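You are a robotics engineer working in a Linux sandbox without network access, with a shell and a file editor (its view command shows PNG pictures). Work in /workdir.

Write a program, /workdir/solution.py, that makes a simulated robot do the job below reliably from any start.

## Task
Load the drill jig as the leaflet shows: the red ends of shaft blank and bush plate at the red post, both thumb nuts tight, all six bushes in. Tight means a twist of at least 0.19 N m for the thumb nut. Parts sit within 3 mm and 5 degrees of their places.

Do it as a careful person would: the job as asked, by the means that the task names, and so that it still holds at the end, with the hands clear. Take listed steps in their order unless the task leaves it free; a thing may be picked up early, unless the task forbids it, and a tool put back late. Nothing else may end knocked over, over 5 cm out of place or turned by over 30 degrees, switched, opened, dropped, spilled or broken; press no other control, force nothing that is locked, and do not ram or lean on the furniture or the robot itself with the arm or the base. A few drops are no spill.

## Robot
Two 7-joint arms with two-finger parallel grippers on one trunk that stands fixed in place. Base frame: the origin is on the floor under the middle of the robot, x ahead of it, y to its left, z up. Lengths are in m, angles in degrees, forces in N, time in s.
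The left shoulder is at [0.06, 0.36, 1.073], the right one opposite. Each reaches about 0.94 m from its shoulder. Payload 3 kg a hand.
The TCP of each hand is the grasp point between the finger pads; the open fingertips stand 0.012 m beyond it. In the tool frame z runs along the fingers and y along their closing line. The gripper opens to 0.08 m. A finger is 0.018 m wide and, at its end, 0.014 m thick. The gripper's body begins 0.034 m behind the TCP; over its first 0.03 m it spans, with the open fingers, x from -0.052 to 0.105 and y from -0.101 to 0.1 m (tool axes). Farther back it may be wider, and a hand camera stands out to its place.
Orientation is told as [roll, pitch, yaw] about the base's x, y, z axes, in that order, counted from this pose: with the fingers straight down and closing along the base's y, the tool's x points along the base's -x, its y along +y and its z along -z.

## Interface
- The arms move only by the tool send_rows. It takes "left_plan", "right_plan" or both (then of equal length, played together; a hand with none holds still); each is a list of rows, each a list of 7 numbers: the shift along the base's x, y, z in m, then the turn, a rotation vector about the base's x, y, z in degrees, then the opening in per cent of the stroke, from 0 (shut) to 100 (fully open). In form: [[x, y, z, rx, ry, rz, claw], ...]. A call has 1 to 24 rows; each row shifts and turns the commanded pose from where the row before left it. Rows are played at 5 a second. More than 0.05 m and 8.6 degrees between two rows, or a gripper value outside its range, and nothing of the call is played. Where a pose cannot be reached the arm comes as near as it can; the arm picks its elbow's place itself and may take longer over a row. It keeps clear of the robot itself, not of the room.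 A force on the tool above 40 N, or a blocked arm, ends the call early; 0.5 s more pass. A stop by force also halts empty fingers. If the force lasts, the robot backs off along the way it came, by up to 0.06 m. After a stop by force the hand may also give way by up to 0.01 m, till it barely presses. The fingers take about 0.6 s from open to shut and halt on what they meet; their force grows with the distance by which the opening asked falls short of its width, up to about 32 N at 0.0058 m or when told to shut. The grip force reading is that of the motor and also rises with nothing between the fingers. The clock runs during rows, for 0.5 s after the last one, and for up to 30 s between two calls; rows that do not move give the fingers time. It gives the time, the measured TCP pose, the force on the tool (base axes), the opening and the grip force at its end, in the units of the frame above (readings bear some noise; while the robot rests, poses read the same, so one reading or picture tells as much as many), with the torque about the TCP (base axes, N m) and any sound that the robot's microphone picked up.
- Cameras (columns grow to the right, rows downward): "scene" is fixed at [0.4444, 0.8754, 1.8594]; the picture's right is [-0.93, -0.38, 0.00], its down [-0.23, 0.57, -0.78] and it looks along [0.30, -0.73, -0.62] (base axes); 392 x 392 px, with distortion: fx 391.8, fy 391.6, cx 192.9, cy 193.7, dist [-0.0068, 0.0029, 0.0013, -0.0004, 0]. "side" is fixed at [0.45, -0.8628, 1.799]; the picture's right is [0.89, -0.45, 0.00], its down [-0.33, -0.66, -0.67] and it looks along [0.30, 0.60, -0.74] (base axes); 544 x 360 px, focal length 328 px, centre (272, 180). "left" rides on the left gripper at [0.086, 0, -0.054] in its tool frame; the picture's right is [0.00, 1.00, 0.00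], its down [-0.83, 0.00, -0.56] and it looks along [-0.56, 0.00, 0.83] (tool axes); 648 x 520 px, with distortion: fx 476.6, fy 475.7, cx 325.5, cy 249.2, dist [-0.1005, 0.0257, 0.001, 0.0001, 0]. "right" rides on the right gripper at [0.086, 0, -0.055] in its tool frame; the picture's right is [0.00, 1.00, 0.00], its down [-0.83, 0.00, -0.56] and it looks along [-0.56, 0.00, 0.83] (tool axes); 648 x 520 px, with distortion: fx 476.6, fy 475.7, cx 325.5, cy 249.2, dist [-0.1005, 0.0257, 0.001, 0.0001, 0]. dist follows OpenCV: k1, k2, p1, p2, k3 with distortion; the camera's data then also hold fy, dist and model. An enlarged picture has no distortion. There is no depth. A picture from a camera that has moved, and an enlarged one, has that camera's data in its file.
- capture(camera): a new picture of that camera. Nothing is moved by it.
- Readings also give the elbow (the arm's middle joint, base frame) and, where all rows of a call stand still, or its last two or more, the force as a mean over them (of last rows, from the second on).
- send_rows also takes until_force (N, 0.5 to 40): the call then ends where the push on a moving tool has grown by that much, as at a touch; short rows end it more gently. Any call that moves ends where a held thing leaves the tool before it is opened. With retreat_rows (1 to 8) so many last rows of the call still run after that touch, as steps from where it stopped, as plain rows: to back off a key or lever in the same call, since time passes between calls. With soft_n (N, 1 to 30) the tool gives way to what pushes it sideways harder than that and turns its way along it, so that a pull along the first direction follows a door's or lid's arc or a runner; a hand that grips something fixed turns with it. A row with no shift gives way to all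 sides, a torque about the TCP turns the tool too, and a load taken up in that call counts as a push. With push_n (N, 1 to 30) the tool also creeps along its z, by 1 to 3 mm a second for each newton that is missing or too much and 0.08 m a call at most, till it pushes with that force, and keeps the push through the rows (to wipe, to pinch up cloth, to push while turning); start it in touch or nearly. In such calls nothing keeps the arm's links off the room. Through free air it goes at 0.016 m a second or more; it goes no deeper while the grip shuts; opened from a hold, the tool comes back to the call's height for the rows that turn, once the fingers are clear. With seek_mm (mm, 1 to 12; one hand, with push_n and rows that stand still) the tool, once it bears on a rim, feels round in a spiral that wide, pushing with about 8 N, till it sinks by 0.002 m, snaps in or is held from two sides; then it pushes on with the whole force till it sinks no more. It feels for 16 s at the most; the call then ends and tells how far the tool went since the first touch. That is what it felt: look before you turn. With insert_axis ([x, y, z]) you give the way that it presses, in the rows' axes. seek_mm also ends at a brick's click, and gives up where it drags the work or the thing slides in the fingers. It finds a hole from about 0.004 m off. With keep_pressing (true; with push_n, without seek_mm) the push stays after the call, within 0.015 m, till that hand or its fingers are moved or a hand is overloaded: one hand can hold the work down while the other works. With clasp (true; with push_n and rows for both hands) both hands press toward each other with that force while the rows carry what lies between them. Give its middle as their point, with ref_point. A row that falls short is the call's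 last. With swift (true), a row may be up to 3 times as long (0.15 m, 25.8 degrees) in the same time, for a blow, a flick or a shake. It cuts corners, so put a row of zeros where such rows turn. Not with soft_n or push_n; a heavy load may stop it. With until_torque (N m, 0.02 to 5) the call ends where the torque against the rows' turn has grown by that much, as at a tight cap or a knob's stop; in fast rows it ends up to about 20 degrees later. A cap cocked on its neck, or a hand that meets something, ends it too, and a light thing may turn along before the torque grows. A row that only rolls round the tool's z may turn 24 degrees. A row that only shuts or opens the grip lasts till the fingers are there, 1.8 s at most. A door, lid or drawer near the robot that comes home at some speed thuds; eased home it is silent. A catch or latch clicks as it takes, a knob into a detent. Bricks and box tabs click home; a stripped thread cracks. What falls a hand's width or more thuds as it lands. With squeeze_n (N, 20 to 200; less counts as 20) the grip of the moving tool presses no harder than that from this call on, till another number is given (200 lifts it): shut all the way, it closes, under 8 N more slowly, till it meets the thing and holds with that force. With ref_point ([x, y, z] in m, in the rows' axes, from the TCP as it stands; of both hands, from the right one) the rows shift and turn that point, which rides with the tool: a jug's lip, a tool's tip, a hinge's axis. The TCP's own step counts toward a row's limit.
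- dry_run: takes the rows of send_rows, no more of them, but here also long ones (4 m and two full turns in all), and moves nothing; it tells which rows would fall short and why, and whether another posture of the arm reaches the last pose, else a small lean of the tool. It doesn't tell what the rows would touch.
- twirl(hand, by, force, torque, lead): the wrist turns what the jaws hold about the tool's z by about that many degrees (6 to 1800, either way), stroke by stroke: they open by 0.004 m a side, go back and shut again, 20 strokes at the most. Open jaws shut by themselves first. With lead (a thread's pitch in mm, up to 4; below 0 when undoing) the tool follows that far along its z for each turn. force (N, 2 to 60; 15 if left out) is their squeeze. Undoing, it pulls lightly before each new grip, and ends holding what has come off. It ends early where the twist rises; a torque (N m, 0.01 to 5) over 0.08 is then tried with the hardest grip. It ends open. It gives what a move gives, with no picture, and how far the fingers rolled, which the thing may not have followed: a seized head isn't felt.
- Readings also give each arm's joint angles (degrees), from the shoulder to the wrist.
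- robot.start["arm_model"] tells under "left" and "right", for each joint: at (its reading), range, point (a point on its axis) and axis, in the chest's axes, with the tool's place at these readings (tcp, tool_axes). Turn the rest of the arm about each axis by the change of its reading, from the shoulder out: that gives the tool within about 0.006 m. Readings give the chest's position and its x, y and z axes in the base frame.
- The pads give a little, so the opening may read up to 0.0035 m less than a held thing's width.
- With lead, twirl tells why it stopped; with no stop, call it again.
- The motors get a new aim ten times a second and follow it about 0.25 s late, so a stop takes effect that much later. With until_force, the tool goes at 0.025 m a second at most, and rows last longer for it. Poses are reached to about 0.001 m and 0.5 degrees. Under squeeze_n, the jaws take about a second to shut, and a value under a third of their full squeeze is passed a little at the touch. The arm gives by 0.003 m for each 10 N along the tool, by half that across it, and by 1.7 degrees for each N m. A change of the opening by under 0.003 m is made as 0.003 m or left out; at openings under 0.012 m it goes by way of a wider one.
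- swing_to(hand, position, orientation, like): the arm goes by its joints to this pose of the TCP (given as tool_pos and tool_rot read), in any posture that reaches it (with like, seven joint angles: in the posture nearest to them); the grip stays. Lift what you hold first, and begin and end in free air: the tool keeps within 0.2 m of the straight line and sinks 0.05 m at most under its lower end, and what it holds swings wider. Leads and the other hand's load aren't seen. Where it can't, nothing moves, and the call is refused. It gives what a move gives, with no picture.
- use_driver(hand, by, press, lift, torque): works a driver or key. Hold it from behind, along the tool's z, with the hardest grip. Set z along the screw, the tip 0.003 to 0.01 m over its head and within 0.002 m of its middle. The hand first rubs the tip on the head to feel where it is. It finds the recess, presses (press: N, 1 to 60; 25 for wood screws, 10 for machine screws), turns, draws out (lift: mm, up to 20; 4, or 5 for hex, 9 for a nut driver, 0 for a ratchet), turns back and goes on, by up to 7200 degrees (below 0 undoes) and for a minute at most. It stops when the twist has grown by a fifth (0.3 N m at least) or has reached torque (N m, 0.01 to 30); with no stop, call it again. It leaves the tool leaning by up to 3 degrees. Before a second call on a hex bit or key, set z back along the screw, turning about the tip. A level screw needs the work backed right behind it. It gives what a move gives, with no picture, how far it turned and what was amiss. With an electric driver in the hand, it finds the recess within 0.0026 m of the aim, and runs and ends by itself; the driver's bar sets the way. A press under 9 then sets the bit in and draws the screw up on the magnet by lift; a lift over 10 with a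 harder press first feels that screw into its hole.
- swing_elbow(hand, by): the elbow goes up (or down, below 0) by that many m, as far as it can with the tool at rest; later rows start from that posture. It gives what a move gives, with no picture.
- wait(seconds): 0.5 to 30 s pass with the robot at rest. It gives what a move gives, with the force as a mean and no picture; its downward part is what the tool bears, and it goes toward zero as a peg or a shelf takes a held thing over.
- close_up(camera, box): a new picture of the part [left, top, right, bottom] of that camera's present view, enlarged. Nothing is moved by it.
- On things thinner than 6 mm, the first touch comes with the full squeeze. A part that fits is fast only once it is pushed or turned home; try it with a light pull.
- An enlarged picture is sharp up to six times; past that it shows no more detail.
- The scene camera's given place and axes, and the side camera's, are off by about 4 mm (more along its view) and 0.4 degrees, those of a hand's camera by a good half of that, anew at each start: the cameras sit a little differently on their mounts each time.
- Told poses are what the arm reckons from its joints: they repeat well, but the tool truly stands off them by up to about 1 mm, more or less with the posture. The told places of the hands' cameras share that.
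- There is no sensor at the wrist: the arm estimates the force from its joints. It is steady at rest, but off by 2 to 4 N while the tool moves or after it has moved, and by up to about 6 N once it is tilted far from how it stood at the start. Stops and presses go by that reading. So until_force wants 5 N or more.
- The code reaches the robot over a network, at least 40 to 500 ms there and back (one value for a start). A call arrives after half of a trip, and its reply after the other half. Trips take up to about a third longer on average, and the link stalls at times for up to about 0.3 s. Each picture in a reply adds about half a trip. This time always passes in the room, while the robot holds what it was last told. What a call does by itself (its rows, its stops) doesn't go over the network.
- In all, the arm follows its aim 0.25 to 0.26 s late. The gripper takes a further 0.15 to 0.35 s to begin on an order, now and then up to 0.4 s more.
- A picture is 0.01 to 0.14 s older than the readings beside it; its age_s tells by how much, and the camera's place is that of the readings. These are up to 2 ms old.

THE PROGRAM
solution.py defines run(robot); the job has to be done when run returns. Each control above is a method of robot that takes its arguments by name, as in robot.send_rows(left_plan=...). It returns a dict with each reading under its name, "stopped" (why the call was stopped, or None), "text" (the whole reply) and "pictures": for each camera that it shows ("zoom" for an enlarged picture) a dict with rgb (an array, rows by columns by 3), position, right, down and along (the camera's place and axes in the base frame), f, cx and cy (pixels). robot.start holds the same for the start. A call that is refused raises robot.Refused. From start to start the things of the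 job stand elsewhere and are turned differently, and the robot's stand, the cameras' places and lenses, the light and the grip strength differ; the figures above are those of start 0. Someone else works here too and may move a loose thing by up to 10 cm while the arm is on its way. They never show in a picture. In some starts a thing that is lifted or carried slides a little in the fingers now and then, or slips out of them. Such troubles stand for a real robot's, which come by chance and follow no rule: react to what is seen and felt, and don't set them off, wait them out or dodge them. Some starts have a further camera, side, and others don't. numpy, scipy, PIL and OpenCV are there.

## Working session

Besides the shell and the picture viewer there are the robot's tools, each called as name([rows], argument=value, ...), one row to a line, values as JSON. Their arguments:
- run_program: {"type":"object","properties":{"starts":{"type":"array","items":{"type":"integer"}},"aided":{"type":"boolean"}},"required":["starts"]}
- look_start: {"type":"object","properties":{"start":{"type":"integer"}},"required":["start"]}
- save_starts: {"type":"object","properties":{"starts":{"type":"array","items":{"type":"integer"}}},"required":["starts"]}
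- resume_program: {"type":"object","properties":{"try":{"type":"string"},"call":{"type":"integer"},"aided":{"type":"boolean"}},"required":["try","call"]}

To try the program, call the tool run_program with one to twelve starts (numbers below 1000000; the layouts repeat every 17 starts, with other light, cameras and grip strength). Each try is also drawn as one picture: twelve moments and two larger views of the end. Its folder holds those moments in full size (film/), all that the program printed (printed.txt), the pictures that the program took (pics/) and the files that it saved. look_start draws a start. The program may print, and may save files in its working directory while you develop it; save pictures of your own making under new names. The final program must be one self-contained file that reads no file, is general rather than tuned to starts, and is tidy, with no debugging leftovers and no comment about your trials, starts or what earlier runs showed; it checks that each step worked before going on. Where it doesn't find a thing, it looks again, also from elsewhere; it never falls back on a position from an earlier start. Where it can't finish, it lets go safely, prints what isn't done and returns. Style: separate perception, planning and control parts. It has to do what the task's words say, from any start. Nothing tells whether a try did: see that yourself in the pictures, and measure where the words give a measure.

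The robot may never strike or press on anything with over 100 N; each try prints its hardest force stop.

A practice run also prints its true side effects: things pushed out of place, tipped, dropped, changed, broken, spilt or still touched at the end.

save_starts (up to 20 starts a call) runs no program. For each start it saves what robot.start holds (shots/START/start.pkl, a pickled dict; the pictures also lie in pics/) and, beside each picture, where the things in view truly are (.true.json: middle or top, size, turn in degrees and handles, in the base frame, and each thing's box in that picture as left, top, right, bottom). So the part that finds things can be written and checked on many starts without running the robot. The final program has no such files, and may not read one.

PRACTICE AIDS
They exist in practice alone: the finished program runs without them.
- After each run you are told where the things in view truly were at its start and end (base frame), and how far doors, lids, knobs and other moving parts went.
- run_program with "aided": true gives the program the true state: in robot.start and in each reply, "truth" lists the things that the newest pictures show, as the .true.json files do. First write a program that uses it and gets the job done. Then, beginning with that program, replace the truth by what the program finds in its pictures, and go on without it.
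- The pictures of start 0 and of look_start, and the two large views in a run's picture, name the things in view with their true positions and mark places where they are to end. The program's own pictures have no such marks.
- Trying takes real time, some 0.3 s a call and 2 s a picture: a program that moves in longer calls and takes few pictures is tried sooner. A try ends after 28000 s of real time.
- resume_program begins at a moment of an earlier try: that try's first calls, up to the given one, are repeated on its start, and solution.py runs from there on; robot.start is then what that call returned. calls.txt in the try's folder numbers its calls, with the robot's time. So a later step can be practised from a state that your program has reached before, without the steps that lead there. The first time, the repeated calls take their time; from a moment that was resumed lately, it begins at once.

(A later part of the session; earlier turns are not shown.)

```bash
cd /workdir; cat src/70_hand.py src/80_job.py
```

```text
# ======================================================================================
# Control: the working hand
# ======================================================================================

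HOVER = 45 * MM
TOUCH_FORCE = 8.0
# The torque asked of a nut: well over "tight", but no more than the pads pass on for each newton of grip.
NUT_TORQUES, TORQUE_PER_GRIP = (0.21, 0.3), 0.01


class Setback(Exception):
    """An attempt has failed; the job may try again."""


@dataclass(eq=False)
class Load:
    """What the hand holds: the thing, its pose in the tool's axes, and the opening that it gave."""
    thing: Thing
    transfer: Transfer
    hold: Pose
    gap: float


class Hand:
    """The right hand: it goes about among the things on the bench, looks at them, takes and sets them."""

    def __init__(self, robot):
        self.robot, self.arm = robot, Arm(robot, "right")
        self.camera = Camera(robot.capture(camera="right")["pictures"]["right"], self.arm.pose)
        self.bench, self.load = None, None

    def planner(self, thing=None):
        return Planner(self.bench, self.arm.reach, thing)

    # ---- going about and looking

    def look(self, points=None):
        """A view from where the hand stands, enlarged round the points if there are any."""
        if points is None:
            picture = self.robot.capture(camera="right")["pictures"]["right"]
        else:
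            box = self.camera.box_round(self.arm.pose, points)
            picture = self.robot.close_up(camera="right", box=box)["pictures"]["zoom"]
        return View(picture, self.camera, self.arm.pose.pos, self.arm.gap)

    def look_round(self, kind, pose, room=12 * MM):
        """A view of a thing that should be about here."""
        size = kind.size + room
        return self.look(pose(kind.middle) + size * np.vstack([np.eye(3), -np.eye(3)]) if size < 0.1 else None)

    def height_to_travel(self, goal):
        if self.bench is None:
            return 0.0
        skins = [HAND_BODY, finger_skin(self.arm.gap), finger_skin(self.arm.opening)]
        if self.load:
            skins.append(self.load.hold(self.load.thing.kind.skin[::5]))
        path = self.arm.reach.between(self.arm.aim, goal, np.linspace(0, 1, 50))
        return self.planner(self.load and self.load.thing).safe_height(path, np.vstack(skins))

    def travel(self, goal):
        """Go to a pose in free air, up and over whatever stands between."""
        arm = self.arm
        for _ in range(3):
            height = self.height_to_travel(goal)
            legs = [pose.shifted((height - pose.pos[2]) * Z) for pose in (arm.aim, goal) if pose.pos[2] < height]
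            if arm.aim.pos[2] < height <= goal.pos[2] or goal.pos[2] >= height:
                legs = legs[:1]
            arrived = arm.move(*legs, goal, speed=0.12 if self.load else 0.2)
            self.check_load()
            if not arrived:
                raise Setback("the hand met something on its way")
            if arm.is_at(goal):
                return
        raise Setback("the arm can't reach there")

    def go_to_see(self, point, yaw, tilt, distance):
        """Bring the camera to bear on a point; False if that can't be done."""
        pose = self.arm.reach.view_of(self.camera, point, yaw, tilt, distance)
        try:
            if pose:
                self.travel(pose)
        except Setback:
            return False
        return bool(pose)

    def rise(self, height=HOVER):
        self.arm.move(self.arm.aim.shifted(height * Z), speed=0.06)
        self.check_load()

    def views_of(self, kind, pose):
        """Close views of a thing, from above and aslant."""
        if kind in SMALL_KINDS:
            spots = [(kind.middle, 34), (kind.middle, 0)]
        else:
            spots = [(kind.middle + 0.08 * X, 25), (kind.middle - 0.08 * X, 5)]
        return [self.look_round(kind, pose, 16 * MM)
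                for point, tilt in spots if self.go_to_see(pose(point), 0, tilt, 0.2)]

    # ---- taking

    def find_again(self, thing, transfer):
        """Hover over a thing and measure it from there. Gives its pose and the views of it."""
        kind, hidden = thing.kind, self.bench.hidden_by_others(thing)
        hover = transfer.pick.shifted(HOVER * transfer.way_up)
        self.travel(hover)
        for look in (lambda: [self.look_round(kind, transfer.source)], lambda: self.views_of(kind, transfer.source)):
            views = look()
            seen = fit_thing(kind, views, transfer.source, slack=(3, 3, 0.4, 0, 0, 4), hidden=hidden)
            if seen.support > LEAST_SUPPORT:
                break
        else:
            raise Setback(f"the {kind.name} is no longer there")
        thing.pose = seen.pose
        shift = seen.middle - transfer.source(kind.middle)
        if norm(shift[:2]) > 3 * MM or angle_apart(seen.pose, transfer.source) > 6:
            raise Setback(f"the {kind.name} has shifted")
        if not self.arm.is_at(hover):
            self.travel(hover)
        return views

    def take(self, thing, transfer):
        """Grip a thing as planned, and lift it."""
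        arm, kind, grip = self.arm, thing.kind, transfer.grip
        arm.opening = grip.gap(transfer.room)
        views = self.find_again(thing, transfer)
        pick = thing.pose @ grip.tool
        near = pick.shifted(24 * MM * transfer.way_up)
        if arm.feel_down(near, TOUCH_FORCE) and arm.settle_at(near):
            arm.feel_down(pick, TOUCH_FORCE)
        if arm.pose.pos[2] > pick.pos[2] + 1.5 * MM:
            raise Setback(f"the hand met something over the {kind.name}")
        views.append(self.look_round(kind, thing.pose))
        seen = fit_thing(kind, views, thing.pose, FINE_MM, (1.5, 1.5, 1, 0, 0, 2), self.bench.hidden_by_others(thing))
        arm.set_gap(0.0)
        if not grip.least_gap < arm.gap < grip.width + 2.5 * MM:
            arm.set_gap(grip.gap(transfer.room))
            raise Setback(f"the fingers didn't close on the {kind.name}")
        self.load = Load(thing, transfer, between_pads(arm.pose.inverse() @ seen.pose, grip, kind), arm.gap)
        self.rise(30 * MM)

    def check_load(self):
        load = self.load
        if load and self.arm.gap < load.transfer.grip.least_gap:
            load.thing.pose, self.load = self.arm.pose @ load.hold, None
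            raise Setback(f"the {load.thing.kind.name} slipped out of the fingers")

    def check_hold(self, view):
        """Correct the load's pose in the hand by what the view shows."""
        load = self.load
        hold = fit_held(load.thing.kind, view, load.hold)
        if hold is None:
            raise Setback(f"the {load.thing.kind.name} has slid too far in the fingers")
        load.hold = hold

    # ---- setting down

    def let_go(self):
        load, self.load = self.load, None
        load.thing.pose = self.arm.pose @ load.hold
        self.arm.set_gap(load.transfer.grip.gap(ROOM_TO_LET_GO))

    def set_down(self, target):
        """Stand the load on the bench and leave it."""
        thing, goal = self.load.thing, target @ self.load.hold.inverse()
        self.travel(goal.shifted(20 * MM * Z))
        self.arm.feel_down(goal.shifted(-0.5 * MM * Z), 6.0, 0.012)
        self.check_load()
        self.let_go()
        thing.pose = target
        self.rise()

    def insert(self, step):
        """Bring the load into its seat, and keep hold of it. Gives the seat's pose as seen from there."""
        arm, load = self.arm, self.load
        target, short = load.transfer.target, load.transfer.short
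        near_enough = min(3 * MM, (step.entry - short) / 2)
        for _ in range(3):
            over = (target @ load.hold.inverse()).shifted((step.entry + 15 * MM) * Z)
            if arm.is_at(over, 20 * MM, 10):
                arm.move(over, speed=0.05)
            else:
                self.travel(over)
            self.check_load()
            view = self.look()
            self.check_hold(view)
            seen_target = self.bench.correction(view) @ target
            goal = (seen_target @ load.hold.inverse()).shifted(short * Z)
            if self.planner(load.thing).touches(goal, load.gap):
                raise Setback(f"the {step.kind.name} can't go in as it is held")
            arm.settle_at(goal.shifted((step.entry - short + 3 * MM) * Z))
            self.check_load()
            arm.feel_down(goal.shifted(-1.5 * MM * Z), min(step.push, 12), 0.01)
            if arm.pose.pos[2] > goal.pos[2] + 1.5 * MM:
                self.check_load()
                arm.seek_hole(step.push)
            self.check_load()
            if arm.pose.pos[2] < goal.pos[2] + near_enough:
                return seen_target
            self.rise(max(over.pos[2] - arm.pose.pos[2], 0))
        raise Setback(f"the {step.kind.name} doesn't go in")

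    def screw_down(self, seat):
        """Run the held nut down its stud and tighten it; leaves the fingers open round it.

        Where the wrist feels the nut stop, the hardest grip twists on till the fingers slip.
        The nut counts as tight once it then takes the full torque without turning.
        """
        arm, load, self.load = self.arm, self.load, None
        load.thing.pose, open_gap, twisted = seat, load.transfer.grip.gap(5 * MM), False
        torque = float(np.clip(TORQUE_PER_GRIP * arm.grip_force, *NUT_TORQUES))
        for _ in range(8):
            rolled = arm.twirl(1500, torque, THREAD_PITCH)
            tight = twisted and rolled is not None and rolled < 45
            if tight or arm.gap < NUT_RADIUS * 2:
                break
            twisted = rolled is not None
            if twisted:
                self.stand_round(seat, arm.reach.middle_yaw(arm.pose), 3.5 * MM)
                arm.twist(-100)
                arm.set_gap(open_gap)
            self.stand_round(seat, arm.reach.angles(arm.pose)[0], 6 * MM)
        arm.set_gap(open_gap)
        return tight

    def stand_round(self, seat, yaw, clearance):
        """Centre the open fingers on a stud, with their tips that far over the nut's seat."""
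        self.arm.settle_at(Pose(seat.pos + (clearance + FINGER_REACH) * Z, hand_rot(yaw)), 0.5 * MM, 0.4)


# ======================================================================================
# The job
# ======================================================================================

BENCH_HEIGHT = 0.8
PARKED_LEFT = Pose([0.38, 0.45, 1.2], hand_rot(0))
OVERVIEWS = ((0.58, -0.27), (0.62, -0.08), (0.62, -0.46), (0.74, -0.27), (0.46, -0.2))
# Views of the bench round the jig: the place looked at, from the jig's middle; yaw, tilt and distance.
SURVEY = ((-0.04, -0.22, 0, 22, 0.32), (-0.04, -0.10, 90, 5, 0.26), (-0.02, -0.20, 180, 10, 0.30),
          (-0.05, 0.0, 180, 34, 0.30), (0.0, 0.10, 180, 10, 0.28), (0.0, 0.24, 180, 12, 0.28),
          (-0.04, 0.07, 90, 10, 0.24), (-0.04, 0.06, 0, 0, 0.26), (-0.03, 0.26, 0, 0, 0.30),
          (-0.04, 0.31, -65, 20, 0.30), (0.0, 0.30, -90, 12, 0.26), (-0.04, 0.20, -65, 34, 0.30),
          (-0.04, -0.08, -85, 5, 0.24))
SPARE_ATTEMPTS = 12


class Job:
    def __init__(self, robot):
        self.robot, self.hand = robot, Hand(robot)
        self.open_seats = {step.kind: list(step.seats) for step in STEPS}
        self.looks_round, self.lost_at, self.faults = 0, {}, []

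    @property
    def bench(self):
        return self.hand.bench

    # ---- finding the things

    def find_jig(self):
        grid = Grid((0.3, -0.7), (1.0, 0.2), 3 * MM)
        for x, y in OVERVIEWS:
            self.hand.go_to_see(np.array([x, y, BENCH_HEIGHT]), 0, 22, 0.52)
            found = match_pattern(JIG, [self.hand.look()], grid, BENCH_HEIGHT, 1)
            if found and found[0][1] > 0.82:
                return found[0][0]
        raise Setback("the jig is not to be seen")

    def survey_views(self, jig_place):
        """Views all round the jig; each further survey looks from somewhere else."""
        *shift, more_yaw = np.sin(np.array([2.4, 1.3, 4.0]) * self.looks_round) * [0.025, 0.025, 20]
        self.looks_round += 1
        self.hand.arm.opening, views = STROKE, []
        for dx, dy, yaw, tilt, distance in SURVEY:
            if self.hand.go_to_see(jig_place + [*np.add(shift, (dx, dy)), 10 * MM], yaw + more_yaw, tilt, distance):
                views.append(self.hand.look())
        return views

    def survey(self):
        """Map the bench, and find each part that isn't known yet."""
        if self.bench is None:
            rough = self.find_jig()
            views = self.survey_views(rough.pos)
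            self.hand.bench = locate_jig(views, rough)
            if self.bench is None:
                raise Setback("the jig can't be measured")
        else:
            views = self.survey_views(self.bench.jig.pose.pos)
        self.bench.remap(views)
        for kind in self.open_seats:
            if self.missing(kind):
                self.look_for(kind, views)
        self.bench.surveys += 1

    def missing(self, kind):
        return len(self.bench.loose(kind)) < len(self.open_seats[kind])

    def look_for(self, kind, views):
        """Examine the likely places in turn; if a thing of this kind was lost, those nearest to it first."""
        candidates = self.bench.candidates(kind, views)
        if kind in self.lost_at:
            candidates = sorted(candidates, key=lambda candidate: norm((candidate.mark - self.lost_at[kind])[:2]))
        for candidate in candidates:
            self.examine(candidate, views)
            if not self.missing(kind):
                return

    def examine(self, candidate, wide_views=()):
        """Note the thing, if it lies about there. A small one needs close views, a long one those of a survey."""
        kind, bench = candidate.kind, self.bench
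        if all(norm((thing.middle - candidate.middle)[:2]) > 10 * MM for thing in bench.loose(kind)):
            views = self.hand.views_of(kind, candidate.pose) if kind in SMALL_KINDS else wide_views
            thing = views and bench.recognise(candidate, views)
            if thing:
                bench.add(thing)

    def next_thing(self, kind, failures):
        """The loose thing of this kind to go on with: one that lies on its side first, a troublesome one last."""
        def rank(thing):
            troubles = sum(norm(thing.middle - pose.pos) < 25 * MM for pose in failures)
            return troubles, thing.upright, -thing.middle[2] if kind is BUSH else self.bench.distance_to_jig(thing)

        for _ in range(2):
            if not self.bench.loose(kind):
                self.survey()
        if not self.bench.loose(kind):
            raise Setback(f"no {kind.name} is to be seen")
        return min(self.bench.loose(kind), key=rank)

    # ---- the steps

    def sits_in(self, thing, seat):
        """Whether the thing is seen in its seat, from where the hand stands or else from nearby."""
        hand = self.hand
        return (is_seated(thing, [hand.look_round(thing.kind, seat)], seat, self.bench)
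                or is_seated(thing, hand.views_of(thing.kind, seat), seat, self.bench))

    def seat_one(self, step, thing, transfer):
        hand = self.hand
        seat = hand.insert(step)
        tight = step.kind is NUT and hand.screw_down(seat)
        if hand.load:
            hand.let_go()
        hand.rise()
        if not self.sits_in(thing, seat):
            if not tight:
                raise Setback(f"the {step.kind.name} doesn't sit in its place")
            self.faults.append("a thumb nut is tight but doesn't seem to be down")
        elif step.kind is NUT and not tight:
            self.faults.append("a thumb nut is not tight")
        self.note_seated(thing, transfer.seat)

    def note_seated(self, thing, seat):
        thing.pose, thing.seated = self.bench.jig.pose @ seat, True
        self.open_seats[thing.kind].remove(seat)

    def carry_out(self, step, thing, transfer):
        self.hand.take(thing, transfer)
        if transfer.seat is None:
            self.hand.set_down(transfer.target)
            self.look_again(thing)
        else:
            self.seat_one(step, thing, transfer)
        self.hand.arm.raise_elbow()

    def attempt(self, step, thing, transfer):
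        """Carry out a transfer. After a setback, get the hand free and empty, look again, and give False."""
        hand = self.hand
        try:
            self.carry_out(step, thing, transfer)
            return True
        except Setback as setback:
            print(f"Setback: {setback}.")
        try:
            hand.rise(25 * MM)
            if hand.load:
                hand.set_down(hand.planner(thing).place_for(hand.load))
        except Setback as setback:
            print(f"Setback: {setback}.")
        if hand.load:
            raise Setback(f"the {step.kind.name} can't be put down")
        self.look_again(thing)
        return False

    def look_again(self, thing):
        """Forget where a thing is, and look for it where it was last, then all round."""
        self.bench.things = [other for other in self.bench.things if other is not thing]
        self.lost_at[thing.kind], known = thing.mark, len(self.bench.things)
        self.examine(self.bench.fallen(thing))
        if len(self.bench.things) == known:
            self.survey()

    def clear_tight_places(self, step):
        """Move aside, while the jig is still low, those of a later step's things that it would hem in."""
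        for _ in range(3):
            moves = ((thing, self.hand.planner(thing).early_move(step)) for thing in self.bench.loose(step.kind))
            if all(self.attempt(step, thing, move) for thing, move in moves if move):
                return

    def do_step(self, step):
        """Fill the step's seats."""
        seats, failures = self.open_seats[step.kind], []
        for _ in range(2 * len(seats) + SPARE_ATTEMPTS):
            thing = self.next_thing(step.kind, failures)
            seat = self.bench.seat_of(thing, seats)
            transfer = None if seat else self.hand.planner(thing).next_move(step, seats, failures)
            if seat:
                self.note_seated(thing, seat)
            elif transfer is None:
                print(f"Setback: the hand has no room at the {step.kind.name}.")
                failures.append(Pose(thing.middle))
                self.bench.things.remove(thing)
                self.survey()
            elif not self.attempt(step, thing, transfer):
                failures.append(transfer.pick)
            if not seats:
                return
        raise Setback(f"too many attempts at the {step.kind.name} have failed")

    def clear_off(self):
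        hand = self.hand
        if hand.load:
            hand.arm.feel_down(hand.arm.pose.shifted(-0.2 * Z), 6.0)
            hand.let_go()
        hand.arm.move(hand.arm.aim.shifted(max(BENCH_HEIGHT + 0.28 - hand.arm.aim.pos[2], 0) * Z))

    def run(self):
        try:
            Arm(self.robot, "left").move(PARKED_LEFT)
            self.survey()
            if any(map(self.missing, self.open_seats)):
                self.survey()
            for step in STEPS:
                if step.kind in (NUT, BUSH):
                    self.clear_tight_places(step)
            for step in STEPS:
                self.do_step(step)
        except (Setback, self.robot.Refused) as trouble:
            print(f"Stopped: {trouble}.")
        self.clear_off()
        self.faults += [f"{len(seats)} x {kind.name} not in place" for kind, seats in self.open_seats.items() if seats]
        print("Not done: " + "; ".join(self.faults) + "." if self.faults else "The jig is loaded.")


def run(robot):
    Job(robot).run()
```

```bash
cd /workdir/dev; cat tr.sh calls.py drops.py tumble.py dbg.py; ls ../runs | tail -8; ls ../runs/024_start50
```

```text
#!/bin/bash
awk -v a=$3 -v b=$4 '{n=substr($1,2)+0} n>=a&&n<=b' /workdir/runs/$(printf %03d $1)_start$2/trace.txt | cut -c1-${5:-200}
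from replay import *
from lib import *
np.set_printoptions(precision=1,suppress=True,linewidth=170)
rec=records(rundir(sys.argv[1],sys.argv[2])); a,b=int(sys.argv[3]),int(sys.argv[4])
for i,(n,kw,d) in list(enumerate(rec))[a:b+1]:
    if 'right_tool_pos' in d:
        rot=Rotation.from_euler('xyz',d['right_tool_rot'],degrees=True).as_matrix()@FINGERS_DOWN
        p=np.array(kw.get('right_plan',[[0]*7]))
        ex=' | '.join(l for l in d['text'].split('\n') if l and not l.startswith(('left_','right_','t:','chest','right joints','truth')))[:int(sys.argv[5]) if len(sys.argv)>5 else 150]
        print(i,n[:5],len(p),p[:,:3].sum(0)*1000,'->',np.array(d['right_tool_pos'])*1000,hand_angles(rot),'F',np.array(d['right_contact_force']),'g%.1f'%(d['right_finger_gap']*1000),np.round(d['right_joint angles']).astype(int),ex)
    else: print(i,n)
import re,sys,glob
for f in sorted(glob.glob(f'/workdir/runs/{int(sys.argv[1]):03d}_start{sys.argv[2] if len(sys.argv)>2 else "*"}/trace.txt')):
    L=open(f).read().split('\n'); print(f.split('/')[-2], L[-2][-30:])
    for i,l in enumerate(L):
        if '## Setback' in l:
            d=[x for x in L[max(0,i-3):i] if 'DROP' in x]; out=l.split(']')[0][1:]+' '+l.split('Setback: the ')[-1][:26]
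            if d: out+=' @'+' '.join(v.split('.')[0] for v in d[0].split('[')[2].split(']')[0].split())
            n=s=0
            for x in L[i+1:]:
                if '## Setback' in x: break
                if 'remap' in x: s+=1
                if 'recognise' in x:
                    m=re.search(r'-> \w+ \w+ \[([^\]]*)\] up (\S+) s(\S+) (?:err \[([^\]]*)\])?.*col (\S+)',x)
                    if m: out+=f" | sv{s} x{n} [{' '.join(v.split('.')[0] for v in m[1].split())}] up{m[2]} s{m[3]} e{max(abs(float(v)) for v in (m[4] or '0').split())} c{m[5]}"
                    else: n+=1
                if 'PLAN' in x: out+=' :: '+re.search(r':: (\S+)',x)[1]+(' aside' if 'seat None' in x else ''); break
            print('  ',out)
import random
TUMBLE = {VEE: (0.4, 1), SHAFT: (0, 0), PLATE: (0, 0), NUT: (1.0, 2), BUSH: (0.5, 2)}
class T: rnd = None; done = {}; seen = set()
_take2 = Hand.take
def take2(s, thing, transfer):
    _take2(s, thing, transfer)
    T.rnd = T.rnd or random.Random(int(abs(s.arm.pose.pos[0]) * 1e7))
    k = thing.kind; p, most = TUMBLE[k]
    if transfer.seat is None or not thing.upright or T.rnd.random() > p or T.done.get(k, 0) >= most or T.seen == {k, 'last'}:
        T.seen = set(); return
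    T.done[k] = T.done.get(k, 0) + 1; T.seen = {k, 'last'} if k is NUT and T.done[k] == 1 and False else set()
    arm = s.arm; spot = s.planner(thing).free_spots(1)[0]
    yaw = arm.reach.middle_yaw(Pose(spot)) + 130
    arm.move(arm.aim.shifted(0.1 * Z), Pose(spot + 0.2 * Z, hand_rot(yaw, 80)))
    more = T.rnd.uniform(0, 32); axis = arm.aim.axis(1); g = s.load.gap
    arm.play([[0, 0, -0.008, *(axis * more / 8)]] * 8 + [STILL])
    say('DROP', k.name, (arm.pose @ s.load.hold)(k.middle) * 1000, 'tilt %.0f' % angle_between((arm.pose @ s.load.hold).axis(2), Z))
    where = arm.pose @ s.load.hold
    arm.set_gap(0.07); arm.set_gap(0.0)
    arm.play([[0, 0, 0.008, *(-axis * more / 8)]] * 8 + [STILL]); arm.aim = arm.pose
    arm.move(Pose(spot + 0.16 * Z, hand_rot(yaw - 90)))
    thing.pose, s.load = where, None
    raise Setback(f'the {k.name} was thrown')
Hand.take = take2
import pickle, time, traceback, functools
np.set_printoptions(precision=1, suppress=True, linewidth=170)
class Rec:
    def __init__(s, robot, save=True):
        s._r = robot; s.Refused = robot.Refused; s.start = robot.start; s.n = 0; s.npic = 0; s.t = 0; s.truth = {}; s.last = robot.start
        s._f = open('rec.pkl', 'wb') if save else None
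        s.out = open('trace.txt', 'w') if save else None
        s._dump('start', {}, robot.start)
    def _dump(s, name, kw, d):
        e = dict(d)
        if e.get('pictures'): e['pictures'] = {k: {a: b for a, b in p.items() if a != 'rgb'} for k, p in e['pictures'].items()}
        if s._f: pickle.dump((name, kw, e), s._f); s._f.flush()
        if d.get('truth'): s.now = d['truth']
        if 't' in d: s.t = d['t']; s.last = d
    def __getattr__(s, name):
        f = getattr(s._r, name)
        def g(**kw):
            s.n += 1
            d = f(**kw); s._dump(name, kw, d)
            if d.get('pictures'): s.npic += 1
            if name in ('twirl',) or d.get('stopped') or kw.get('seek_mm') or 'sound' in d.get('text', '').lower() or 'heard' in d.get('text', '').lower():
                lines = [l for l in d['text'].split('\n') if l and not l.startswith(('left_', 'right_', 't:', 'chest', 'right joints', 'truth'))]
                say(name, {k: v for k, v in kw.items() if 'plan' not in k}, ' | '.join(lines).replace('the commanded pose now lies on the row\'s line, as far along as the tool got','').replace('the commanded pose is now the measured one','').replace('the force on the tool changed by as much as was asked','FORCE').replace('(right hand)','')[:200], 'z %.1f' % (d['right_tool_pos'][2] * 1000) if 'right_tool_pos' in d else '')
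            return d
        return g
R = None
import builtins
def say(*a): builtins.print(f'[{R.n} p{R.npic} {R.t:.0f}s]', *a, flush=True, file=R.out)
def print(*a): say('##', *a); builtins.print(f'[{R.n}]', *a)
def ps(p): return f'{p.pos*1000} {Rotation.from_matrix(p.rot).as_euler("ZYX", degrees=True)}'
import warnings; warnings.filterwarnings('ignore', message='Gimbal')
def ts(p): return f'{p.pos*1000} {hand_angles(p.rot)}'
def vs_truth(th):
    c = [t for t in getattr(R, 'now', []) if t['name'] == th.kind.name and 'centre' in t]
    if not c: return ''
    t = min(c, key=lambda t: norm(t['centre'] - th.middle))
    return f'err {(th.middle - t["centre"])*1000} tilt {t["tilt"]} yaw {t["yaw"]}'
def th_s(th): return 'None' if th is None else f'{th.kind.name} {th.middle*1000} up {th.pose.rot[2,2]:.2f} s{th.support:.2f} {vs_truth(th)}'
def tr_s(t):
    if t is None: return 'NONE'
    return 'c%.1f g%.1f sw%.0f firm %d seat %s room%.0f sh%.0f pick %s place %s tool %s' % (t.cost, t.grip.cost,t.grip.sweep*1000,  t.grip.firm, t.seat and round(t.seat.pos[0]*1000), t.room*1000, t.short*1000, np.round(hand_angles(t.pick.rot)), np.round(hand_angles((t.target@t.grip.tool).rot)), np.round(t.grip.tool.pos*1000, 1)[::2])
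def trace(owner, name, after):
    f = owner[name] if isinstance(owner, dict) else getattr(owner, name)
    def g(*a, **k):
        t0 = time.process_time(); r = f(*a, **k); dt = time.process_time() - t0
        try:
            m = after(r, *a, **k)
            if m: say(name, m, f'({dt:.0f}s)' if dt > 3 else '')
        except Exception: traceback.print_exc()
        return r
    if isinstance(owner, dict): owner[name] = g
    else: setattr(owner, name, g)
G = globals()
trace(G, 'locate_jig', lambda r, views, rough: r and ps(r.jig.pose) + f' mount {(views[0].camera.mount.pos-views[0].camera.told.pos)*1000}')
trace(Bench, 'recognise', lambda r, s, th, views: f'{th.kind.name} guess {th.mark*1000} -> {th_s(r)}' + (f' col {colour_share(r.kind, r.pose[None], views)[0]:.2f}' if r else ' ' + vs_truth(th)))
trace(Bench, 'remap', lambda r, s, views: f'{len(views)} views')
trace(Bench, 'correction', lambda r, s, *a: f'{(r(s.jig.pose.pos)-s.jig.pose.pos)*1000} yaw {heading(r.axis(0)):.2f}')
_ft = fit_thing
def fit_thing(kind, views, pose, *a, **k):
    r = _ft(kind, views, pose, *a, **k)
    if tuple(k.get('slack', ())) == (3, 3, 0.4, 0, 0, 4): say('again', len(views), th_s(r))
    return r
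_co = Job.carry_out
def co(s, step, thing, t): say('PLAN', th_s(thing) + ' :: ' + tr_s(t)); return _co(s, step, thing, t)
Job.carry_out = co
trace(Hand, 'take', lambda r, s, *a: f'gap {s.load.gap*1000:.1f} hold {ps(s.load.hold)} joints {s.arm.joints}')
trace(G, 'fit_held', lambda r, kind, view, hold: r and f'{kind.name} moved {(r(kind.middle)-hold(kind.middle))*1000} {turn_vector(r.rot@hold.rot.T)} {vs_truth(Thing(kind, view.tool@r))}' or 'none')
trace(Hand, 'insert', lambda r, s, *a: f'off goal {((s.arm.pose@s.load.hold).pos-r.pos)*1000} F {np.array(R.last["right_contact_force"])}')
trace(Hand, 'set_down', lambda r, s, target: ps(target))
trace(Hand, 'screw_down', lambda r, *a: str(r))
trace(Arm, 'twist', lambda r, s, *a, **k: f'{a} z {s.pose.pos[2]*1000:.1f} gap {s.gap*1000:.1f}')
trace(G, 'is_seated', lambda r, th, views, seat, *a: f'{r} {vs_truth(Thing(th.kind, seat))}')
_la = Job.look_for
def la(s, kind, views):
    if R.out:
        b = s.bench; c = s.hand.camera
        pickle.dump(dict(jig=(b.jig.pose.pos, b.jig.pose.rot), z=b.z, clutter=b.clutter, area=b.area, things=[(t.kind.name, t.pose.pos, t.pose.rot, t.seated) for t in b.things if t is not b.jig], mount=(c.mount.pos, c.mount.rot)), open(f'st_{R.n}.pkl', 'wb')) if b.surveys else None
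    return _la(s, kind, views)
Job.look_for = la
def run(robot, save=True):
    global R, JOB
    R = Rec(robot, save)
    try:
        JOB = Job(R); JOB.run()
    except Exception:
        if not save: raise
        say(traceback.format_exc()); builtins.print('CRASH', traceback.format_exc()[-300:])
    say('end, cpu %.0f' % time.process_time())
023_start45
023_start46
023_start47
023_start49
024_start44
024_start48
024_start50
024_start51
calls.txt
film
film.png
pics
printed.txt
rec.pkl
solution.py
st_133.pkl
st_300.pkl
st_391.pkl
st_657.pkl
st_737.pkl
st_892.pkl
trace.txt
```

```bash
cd /workdir/dev; grep -n -i "force" ../runs/024_start50/trace.txt | head -20; grep -n -i "force\|stop" ../runs/024_start50/printed.txt | head; grep -n "Setback" ../runs/024_start51/printed.txt
```

```text
34:[176 p61 456s] send_rows {'until_force': 10} stopped in row 8 : FORCE;  z 840.5
57:[245 p73 585s] send_rows {'until_force': 12} stopped in row 13 : FORCE;  z 872.7
78:[334 p99 830s] send_rows {'until_force': 6.0} stopped in row 11 : FORCE;  z 817.9
100:[432 p127 1077s] send_rows {'until_force': 8} stopped in row 7 : FORCE;  z 883.2
103:[434 p127 1149s] twirl {'hand': 'right', 'by': 1500, 'force': 40, 'torque': 0.3, 'lead': 1.25} fingers rolled: 1060.0 | strokes: 7 z 876.3
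104:[440 p127 1218s] twirl {'hand': 'right', 'by': 1500, 'force': 40, 'torque': 0.3, 'lead': 1.25} fingers rolled: 900.0 | strokes: 6 z 870.9
105:[442 p127 1255s] twirl {'hand': 'right', 'by': 1500, 'force': 40, 'torque': 0.3, 'lead': 1.25} fingers rolled: 209.0 | strokes: 4 | stopped: the twist at the wrist rose to the torque asked for z 871.7
107:[450 p127 1282s] twirl {'hand': 'right', 'by': 1500, 'force': 40, 'torque': 0.3, 'lead': 1.25} fingers rolled: 1.0 | strokes: 2 | stopped: the twist at the wrist rose to the torque asked for z 873.7
113:[467 p130 1324s] send_rows {'until_force': 6.0} stopped in row 12 : FORCE;  z 818.0
121:[489 p135 1362s] send_rows {'until_force': 8} stopped in row 6 : FORCE;  z 883.9
124:[491 p135 1432s] twirl {'hand': 'right', 'by': 1500, 'force': 40, 'torque': 0.3, 'lead': 1.25} fingers rolled: 1030.0 | strokes: 7 z 875.4
125:[497 p135 1501s] twirl {'hand': 'right', 'by': 1500, 'force': 40, 'torque': 0.3, 'lead': 1.25} fingers rolled: 900.0 | strokes: 6 z 868.9
126:[500 p135 1539s] twirl {'hand': 'right', 'by': 1500, 'force': 40, 'torque': 0.3, 'lead': 1.25} fingers rolled: 235.0 | strokes: 4 | stopped: the twist at the wrist rose to the torque asked for z 872.0
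128:[514 p135 1574s] twirl {'hand': 'right', 'by': 1500, 'force': 40, 'torque': 0.3, 'lead': 1.25} fingers rolled: 0.0 | strokes: 2 | stopped: the twist at the wrist rose to the torque asked for z 872.9
141:[552 p142 1685s] send_rows {'until_force': 6.0} stopped in row 12 : FORCE;  z 816.9
147:[573 p146 1757s] send_rows {'until_force': 6.0} stopped in row 12 : FORCE;  z 817.6
170:[680 p174 1985s] send_rows {'until_force': 10} stopped in row 7 : FORCE;  z 882.4
196:[783 p213 2324s] send_rows {} stops so far: 1, the hardest at 40 N | stopped in row 4 : the force on the tool passed its limit at 40 N (the readings are from after the stop);  z 888.7
219:[858 p230 2504s] send_rows {'until_force': 10} stops so far: 1, the hardest at 40 N | stopped in row 7 : FORCE;  z 878.3
1:[87] Setback: the vee block was thrown.
2:[168] Setback: the vee block is no longer there.
3:[208] Setback: the vee block slipped out of the fingers.
4:[273] Setback: the vee block slipped out of the fingers.
5:[358] Setback: the thumb nut was thrown.
6:[415] Setback: the thumb nut was thrown.
7:[668] Setback: the arm can't reach there.
8:[844] Setback: the drill bush was thrown.
9:[868] Setback: the drill bush was thrown.
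10:[876] Setback: the arm can't reach there.
11:[1091] Setback: the arm can't reach there.
12:[1191] Setback: the drill bush slipped out of the fingers.
```

```bash
cd /workdir/dev; ./tr.sh 24 50 690 800 220; python3 calls.py 24 50 770 788 120
```

```text
[695 p177 2011s] take gap 14.7 hold [ 0.9  0.  23.4] [ 180.    -0.2 -180. ] joints [ 28.   39.9  12.1  94.3 -10.6  46.8  -5.3] 
[698 p177 2021s] DROP drill bush [600.  -83.3 979.9] tilt 80
[699 p177 2024s] send_rows {} heard: thud z 981.1
[702 p177 2033s] ## Setback: the drill bush was thrown.
[707 p179 2043s] recognise drill bush guess [600.  -83.3 809.9] -> None err [74.  23.7 -0.1] tilt 180 yaw 118.0 (8s)
[737 p192 2109s] remap 13 views 
[741 p194 2120s] recognise drill bush guess [ 696.1 -213.   825.9] -> None err [-26.9  -4.  -29.1] tilt 0 yaw -46.0 (11s)
[745 p196 2139s] recognise drill bush guess [620.1 115.  807.9] -> None err [-16.9  40.   -2.1] tilt 0 yaw -5.0 (13s)
[749 p198 2158s] recognise drill bush guess [562.1 115.  807.9] -> None err [-74.9  40.   -2.1] tilt 0 yaw -5.0 (13s)
[753 p200 2179s] recognise drill bush guess [594.1 119.  810.9] -> None err [-42.9  44.    0.9] tilt 0 yaw -5.0 (13s)
[757 p202 2200s] recognise drill bush guess [648.1 121.  807.9] -> None err [11.1 46.  -2.1] tilt 0 yaw -5.0 (13s)
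[761 p204 2220s] recognise drill bush guess [648.1 135.  807.9] -> None err [11.1 60.  -2.1] tilt 0 yaw -5.0 (12s)
[764 p205 2241s] recognise drill bush guess [774.1 169.  807.9] -> None err [ 86.1 112.   -2.1] tilt 0 yaw 79.0 (7s)
[768 p207 2257s] recognise drill bush guess [ 850.1 -289.   834.9] -> None err [127.1 -80.  -20.1] tilt 0 yaw -46.0 (11s)
[771 p208 2277s] recognise drill bush guess [802.1 201.  809.9] -> None err [114.1 144.   -0.1] tilt 0 yaw 79.0 (5s)
[773 p209 2284s] recognise drill bush guess [804.1 205.  807.9] -> None err [116.1 148.   -2.1] tilt 0 yaw 79.0 (5s)
[775 p210 2291s] recognise drill bush guess [778.1 225.  804.9] -> None err [ 90.1 168.   -5.1] tilt 0 yaw 79.0 (5s)
[777 p211 2298s] recognise drill bush guess [814.1 209.  809.9] -> None err [126.1 152.   -0.1] tilt 0 yaw 79.0 (5s)
[779 p212 2305s] recognise drill bush guess [826.1 205.  807.9] -> None err [138.1 148.   -2.1] tilt 0 yaw 79.0 (6s)
[781 p213 2314s] recognise drill bush guess [824.1 219.  809.9] -> None err [136.1 162.   -0.1] tilt 0 yaw 79.0 (6s)
[783 p213 2324s] send_rows {} stops so far: 1, the hardest at 40 N | stopped in row 4 : the force on the tool passed its limit at 40 N (the readings are from after the stop);  z 888.7
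[788 p215 2335s] recognise drill bush guess [ 822.1 -511.   831.9] -> None err [ 175.1 -223.    21.9] tilt 0 yaw -109.0 (13s)
[792 p217 2359s] recognise drill bush guess [ 844.1 -511.   831.9] -> None err [ 197.1 -223.    21.9] tilt 0 yaw -109.0 (14s)
[796 p219 2381s] recognise drill bush guess [ 796.1 -591.   809.9] -> None err [ 149.1 -303.    -0.1] tilt 0 yaw -109.0 (10s)
[796 p219 2381s] PLAN drill bush [637.2  75.8 810.2] up 1.00 s0.94 err [0.2 0.8 0.2] tilt 0 yaw -5.0 :: c0.7 g0.2 sw0 firm 1 seat -48 room4 sh0 pick [90.  0.  0.] place [90.  0.  0.] tool [ 0. 23.]
[798 p220 2397s] again 1 drill bush [636.7  75.2 810.3] up 1.00 s0.97 err [-0.3  0.2  0.3] tilt 0 yaw -5.0
770 send_ 16 [-10.2 222.6 -17.6] -> [750.2 175.6 903.4] [-150.1   45.8   -0.2] F [ 0.3 -2.7  0.5] g79.8 [  31   60    7   66  -43   11 -138] 
771 close_up
772 send_ 4 [ 2.  4. -2.] -> [752.4 179.5 900.7] [-150.1   45.8   -0.1] F [-0.7 -2.2  1.6] g79.8 [  31   62    7   64  -43   11 -139] 
773 close_up
774 send_ 4 [-26.  20.  -3.] -> [726.3 199.7 897.8] [-150.1   45.8   -0.1] F [ 0.2 -0.9  0.1] g79.8 [  35   60    4   67  -44   10 -133] 
775 close_up
776 send_ 4 [ 36. -16.   5.] -> [762.8 183.4 902.2] [-150.2   45.8   -0.2] F [-0.3 -0.9  0.6] g79.8 [  30   64   10   59  -42   14 -142] 
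777 close_up
778 send_ 4 [12. -4. -2.] -> [774.7 179.3 900.4] [-150.2   45.8   -0.2] F [-1.3 -0.1  2.1] g79.8 [  29   67   11   56  -41   15 -145] 
779 close_up
780 send_ 4 [-2. 14.  2.] -> [772.5 193.1 902.7] [-150.2   45.8   -0.1] F [-0.7 -1.9  1.9] g79.8 [  30   69   12   52  -40   17 -146] 
781 close_up
782 send_ 7 [-11.6  -5.  -16. ] -> [759.3 188.7 888.4] [-149.9   57.7   -0.1] F [ 0.1 -0.7  5.6] g79.8 [  42   69  -15   57  -49   -3 -116] 
783 send_ 4 [ 1.7 -1.  -1.8] -> [761.5 186.  888.7] [-150.3   58.1   -0.2] F [-0.5 -2.9  3. ] g79.8 [  43   69  -18   58  -45   -5 -118] stops so far: 1, the hardest at 40 N | stopped in row 4 (right hand): the force on the tool passed its limit at 40 N (th
784 send_ 21 [  53.8 -660.4   45.9] -> [ 816.7 -473.3  934.9] [104.8  34.1  -0.1] F [ 1.4  1.2 -0.4] g79.8 [ 21  48 -33  81 -12  47 -98] stops so far: 1, the hardest at 40 N
785 send_ 2 [-1.4 -1.1 -0.3] -> [ 815.  -474.6  934.8] [104.8  34.1  -0.1] F [ 1.8  1.5 -1. ] g79.8 [ 21  48 -33  82 -12  47 -98] stops so far: 1, the hardest at 40 N
786 close_up
787 send_ 18 [-20.  -39.6   3.2] -> [ 795.3 -514.1  937.3] [ 0.2 -0.1  0.3] F [ 0.1 -0.2 -0.1] g79.8 [ 11  51 -35  70  29  68 -25] stops so far: 1, the hardest at 40 N
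788 close_up
```

```bash
cd /workdir/dev; ./tr.sh 24 50 796 943 200 | grep -v "correction\|fit_held\|is_seated\|again\|insert\|take gap"; tail -40 ../runs/024_start50/printed.txt | cut -c1-250
```

```text
[796 p219 2381s] recognise drill bush guess [ 796.1 -591.   809.9] -> None err [ 149.1 -303.    -0.1] tilt 0 yaw -109.0 (10s)
[796 p219 2381s] PLAN drill bush [637.2  75.8 810.2] up 1.00 s0.94 err [0.2 0.8 0.2] tilt 0 yaw -5.0 :: c0.7 g0.2 sw0 firm 1 seat -48 room4 sh0 pick [90.  0.  0.] place [90.  0.  0.] tool [ 0. 23.]
[817 p223 2432s] PLAN drill bush [688.1  57.6 810.1] up 1.00 s0.90 err [0.1 0.6 0.1] tilt 0 yaw 79.0 :: c1.4 g0.2 sw0 firm 1 seat 6 room4 sh0 pick [90.  0.  0.] place [90.  0.  0.] tool [ 0. 23.]
[839 p227 2471s] PLAN drill bush [ 647.7 -287.   809.9] up 1.00 s0.93 err [ 0.7  1.  -0.1] tilt 0 yaw -109.0 :: c0.5 g0.2 sw0 firm 1 seat 72 room4 sh0 pick [-10.   0.   0.] place [-10.   0.   0.] tool
[858 p230 2504s] send_rows {'until_force': 10} stops so far: 1, the hardest at 40 N | stopped in row 7 : FORCE;  z 878.3
[892 p244 2572s] remap 13 views (4s)
[897 p246 2587s] recognise drill bush guess [ 528.1 -105.   809.9] -> drill bush [ 525.9 -105.5  809.8] up -1.00 s0.72 err [-0.1  1.5 -0.2] tilt 180 yaw 118.0 col 1.00 (16s)
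[897 p246 2587s] PLAN drill bush [ 525.9 -105.5  809.8] up -1.00 s0.72 err [-0.1  1.5 -0.2] tilt 180 yaw 118.0 :: c26.5 g7.0 sw0 firm 1 seat None room4 sh0 pick [60. 45. -0.] place [-150.  -24.    0.]
[913 p248 2651s] set_down [594.1 -88.3 814.5] [ 30.  69. 180.] 
[919 p250 2663s] recognise drill bush guess [586.1 -93.  809.9] -> drill bush [592.2 -91.2 807.2] up 0.37 s0.96 err [0.2 0.8 0.2] tilt 69 yaw -50.0 col 0.73 (15s)
[919 p250 2663s] PLAN drill bush [592.2 -91.2 807.2] up 0.37 s0.96 err [0.2 0.8 0.2] tilt 69 yaw -50.0 :: c9.9 g5.0 sw0 firm 1 seat 33 room4 sh4 pick [ 29. -30.   4.] place [-70.  38.   0.] tool [ 6.8
[943 p254 2722s] ## The jig is loaded.
[943 p254 2722s] end, cpu 592
[96] Setback: the vee block was thrown.
[266] Setback: the thumb nut was thrown.
[358] Setback: the thumb nut was thrown.
[532] Setback: the drill bush was thrown.
[621] Setback: the drill bush slipped out of the fingers.
[702] Setback: the drill bush was thrown.
[943] The jig is loaded.
```

```bash
cd /workdir/dev; ./tr.sh 24 51 640 680 220;  python3 calls.py 24 51 655 672 100
```

```text
[641 p167 1828s] again 1 drill bush [ 696.5 -103.1  809.6] up 1.00 s0.94 err [-0.5 -0.1 -0.4] tilt 0 yaw 103.0
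[652 p168 1849s] take gap 15.1 hold [-5.1  0.  24.5] [180.    6.1 180. ] joints [ 146.7  -81.1  -99.3   93.8  -87.    77.1 -119.9] 
[654 p169 1854s] fit_held drill bush moved [1.2 0.2 0.1] [ 0.  -0.7 -0. ] err [-0.7 -0.6  0. ] tilt 0 yaw 13.0 
[654 p169 1854s] correction [-0.2  0.3 -0. ] yaw -0.06 
[660 p169 1862s] send_rows {'until_force': 10} stopped in row 6 : FORCE;  z 880.1
[661 p169 1866s] send_rows {'push_n': 10, 'seek_mm': 4, 'insert_axis': [0, 0, -1]} the right tool went since the first touch: [-0.0005, -0.0017, -0.01] | stopped in row 3 : it sank and bears again, or is held from two si
[661 p169 1866s] insert off goal [-0.4 -1.2  0.8] F [-0.4 -0.5  0.4] 
[664 p170 1870s] is_seated True err [-0.7  0.5 -0.7] tilt 0 yaw 14.0 
[665 p170 1872s] PLAN drill bush [608.5  91.3 809.4] up 1.00 s0.87 err [-0.5  0.3 -0.6] tilt 0 yaw 49.0 :: c2.2 g1.7 sw0 firm 1 seat 33 room4 sh0 pick [90.  0.  0.] place [90.  0.  0.] tool [-6. 23.]
[668 p170 1877s] ## Setback: the arm can't reach there.
655 send_ 5 [ -0.    1.7 -12.1] -> [ 622.2 -236.8  881.8] [89.9  6.6  0.2] F [-0.8  1.  -0.1] g15.1 [125 -71 -97 114 -79  82 -32] 
656 send_ 2 [-0.5  0.2  0.2] -> [ 621.5 -236.6  883. ] [89.8  7.  -0. ] F [-0.3 -0.5 -0.8] g15.1 [125 -71 -97 115 -79  82 -32] 
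657 send_ 2 [ 0.   0.  -0.6] -> [ 621.2 -236.8  881.9] [89.8  7.  -0. ] F [ 0.7  0.2 -1.1] g15.1 [125 -71 -97 115 -79  82 -32] 
658 send_ 2 [0.2 0.2 0.2] -> [ 621.2 -236.8  881.9] [89.8  7.  -0. ] F [ 0.7  0.1 -1.1] g15.1 [125 -71 -97 115 -79  82 -32] 
659 send_ 2 [0.2 0.2 0.2] -> [ 621.5 -236.3  882.4] [90.3  6.6 -0.3] F [ 1.3 -0.7 -1. ] g15.1 [125 -71 -97 115 -79  82 -33] 
660 send_ 11 [  0.    0.  -14.5] -> [ 621.6 -236.3  880.1] [90.3  6.6 -0.3] F [ 1.6 -0.3  0.1] g15.1 [125 -71 -97 115 -79  81 -32] stopped in row 6 (right hand): the force on the tool changed by as much as was asked; the commanded 
661 send_ 3 [0. 0. 0.] -> [ 621.  -237.8  869.9] [90.3  6.6 -0.3] F [-0.4 -0.5  0.4] g15.1 [125 -71 -98 115 -80  80 -32] the right tool went since the first touch: [-0.0005, -0.0017, -0.01] | stopped in row 3 (right hand)
662 send_ 3 [0. 0. 0.] -> [ 621.  -237.8  869.9] [90.3  6.6 -0.3] F [-0.9 -0.4 -0.3] g20.2 [125 -71 -98 115 -80  80 -32] 
663 send_ 7 [ 0.  0. 45.] -> [ 621.6 -237.7  915.1] [90.3  6.6 -0.3] F [ 0.3 -0.1 -1.5] g20.2 [124 -68 -94 115 -76  83 -34] 
664 close_up
665 swing 1 [0 0 0] -> [ 621.2 -238.   915.2] [90.2  6.5 -0.2] F [-1.7  3.1  0.2] g20.2 [ 150  -24 -134  119  -32   50  -55] right hand out of reach, approached as far as the arm can: row 1
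666 send_ 13 [-12.5 323.1 -47.5] -> [610.1  51.9 895. ] [90.   0.6 -0.1] F [-0.5 -1.1 -0.8] g24.1 [164 -86 -90  88 -86  91 -18] right hand out of reach, approached as far as the arm can: row 10 (row 10: joint 1 at its end (1 is 
667 send_ 5 [ -1.6  33.4 -27.6] -> [610.   51.8 895.5] [90.   0.6 -0.1] F [-0.5 -1.1 -0.5] g24.1 [164 -86 -90  88 -86  91 -18] right hand out of reach, approached as far as the arm can: row 1 (row 1: joint 1 at its end (1 is at
668 send_ 5 [ -1.5  33.5 -28.1] -> [609.2  52.4 894.4] [90.   0.6 -0.1] F [-0.4 -1.9  0.1] g24.1 [164 -86 -90  88 -86  91 -18] right hand out of reach, approached as far as the arm can: row 1 (row 1: joint 1 at its end (1 is at
669 send_ 6 [ 0.  0. 25.] -> [609.7  52.1 919.8] [90.   0.6 -0.1] F [-1.1  0.3  0.8] g24.1 [164 -82 -90  88 -82  91 -18] 
670 send_ 22 [26.1 11.8 -1.4] -> [609.1  51.1 919.7] [87.6  0.8 -0.5] F [-0.2  1.1 -0.6] g24.1 [164 -82 -90  88 -83  90 -16] right hand out of reach, approached as far as the arm can: row 2 (row 2: joint 1 at its end (1 is at
671 send_ 21 [26.2 13.1 -1.7] -> [609.4  49.2 918.8] [85.6  1.3 -0.3] F [ 0.3  0.4 -1.3] g24.1 [164 -80 -92  88 -80  89 -14] right hand out of reach, approached as far as the arm can: row 2 (row 2: joint 1 at its end (1 is at
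672 send_ 21 [25.9 15.  -0.8] -> [610.9  47.2 919.4] [83.8  1.3 -0.3] F [-0.5  0.1 -1.2] g24.1 [164 -80 -92  88 -81  90 -12] right hand out of reach, approached as far as the arm can: row 2 (row 2: joint 1 at its end (1 is at
```

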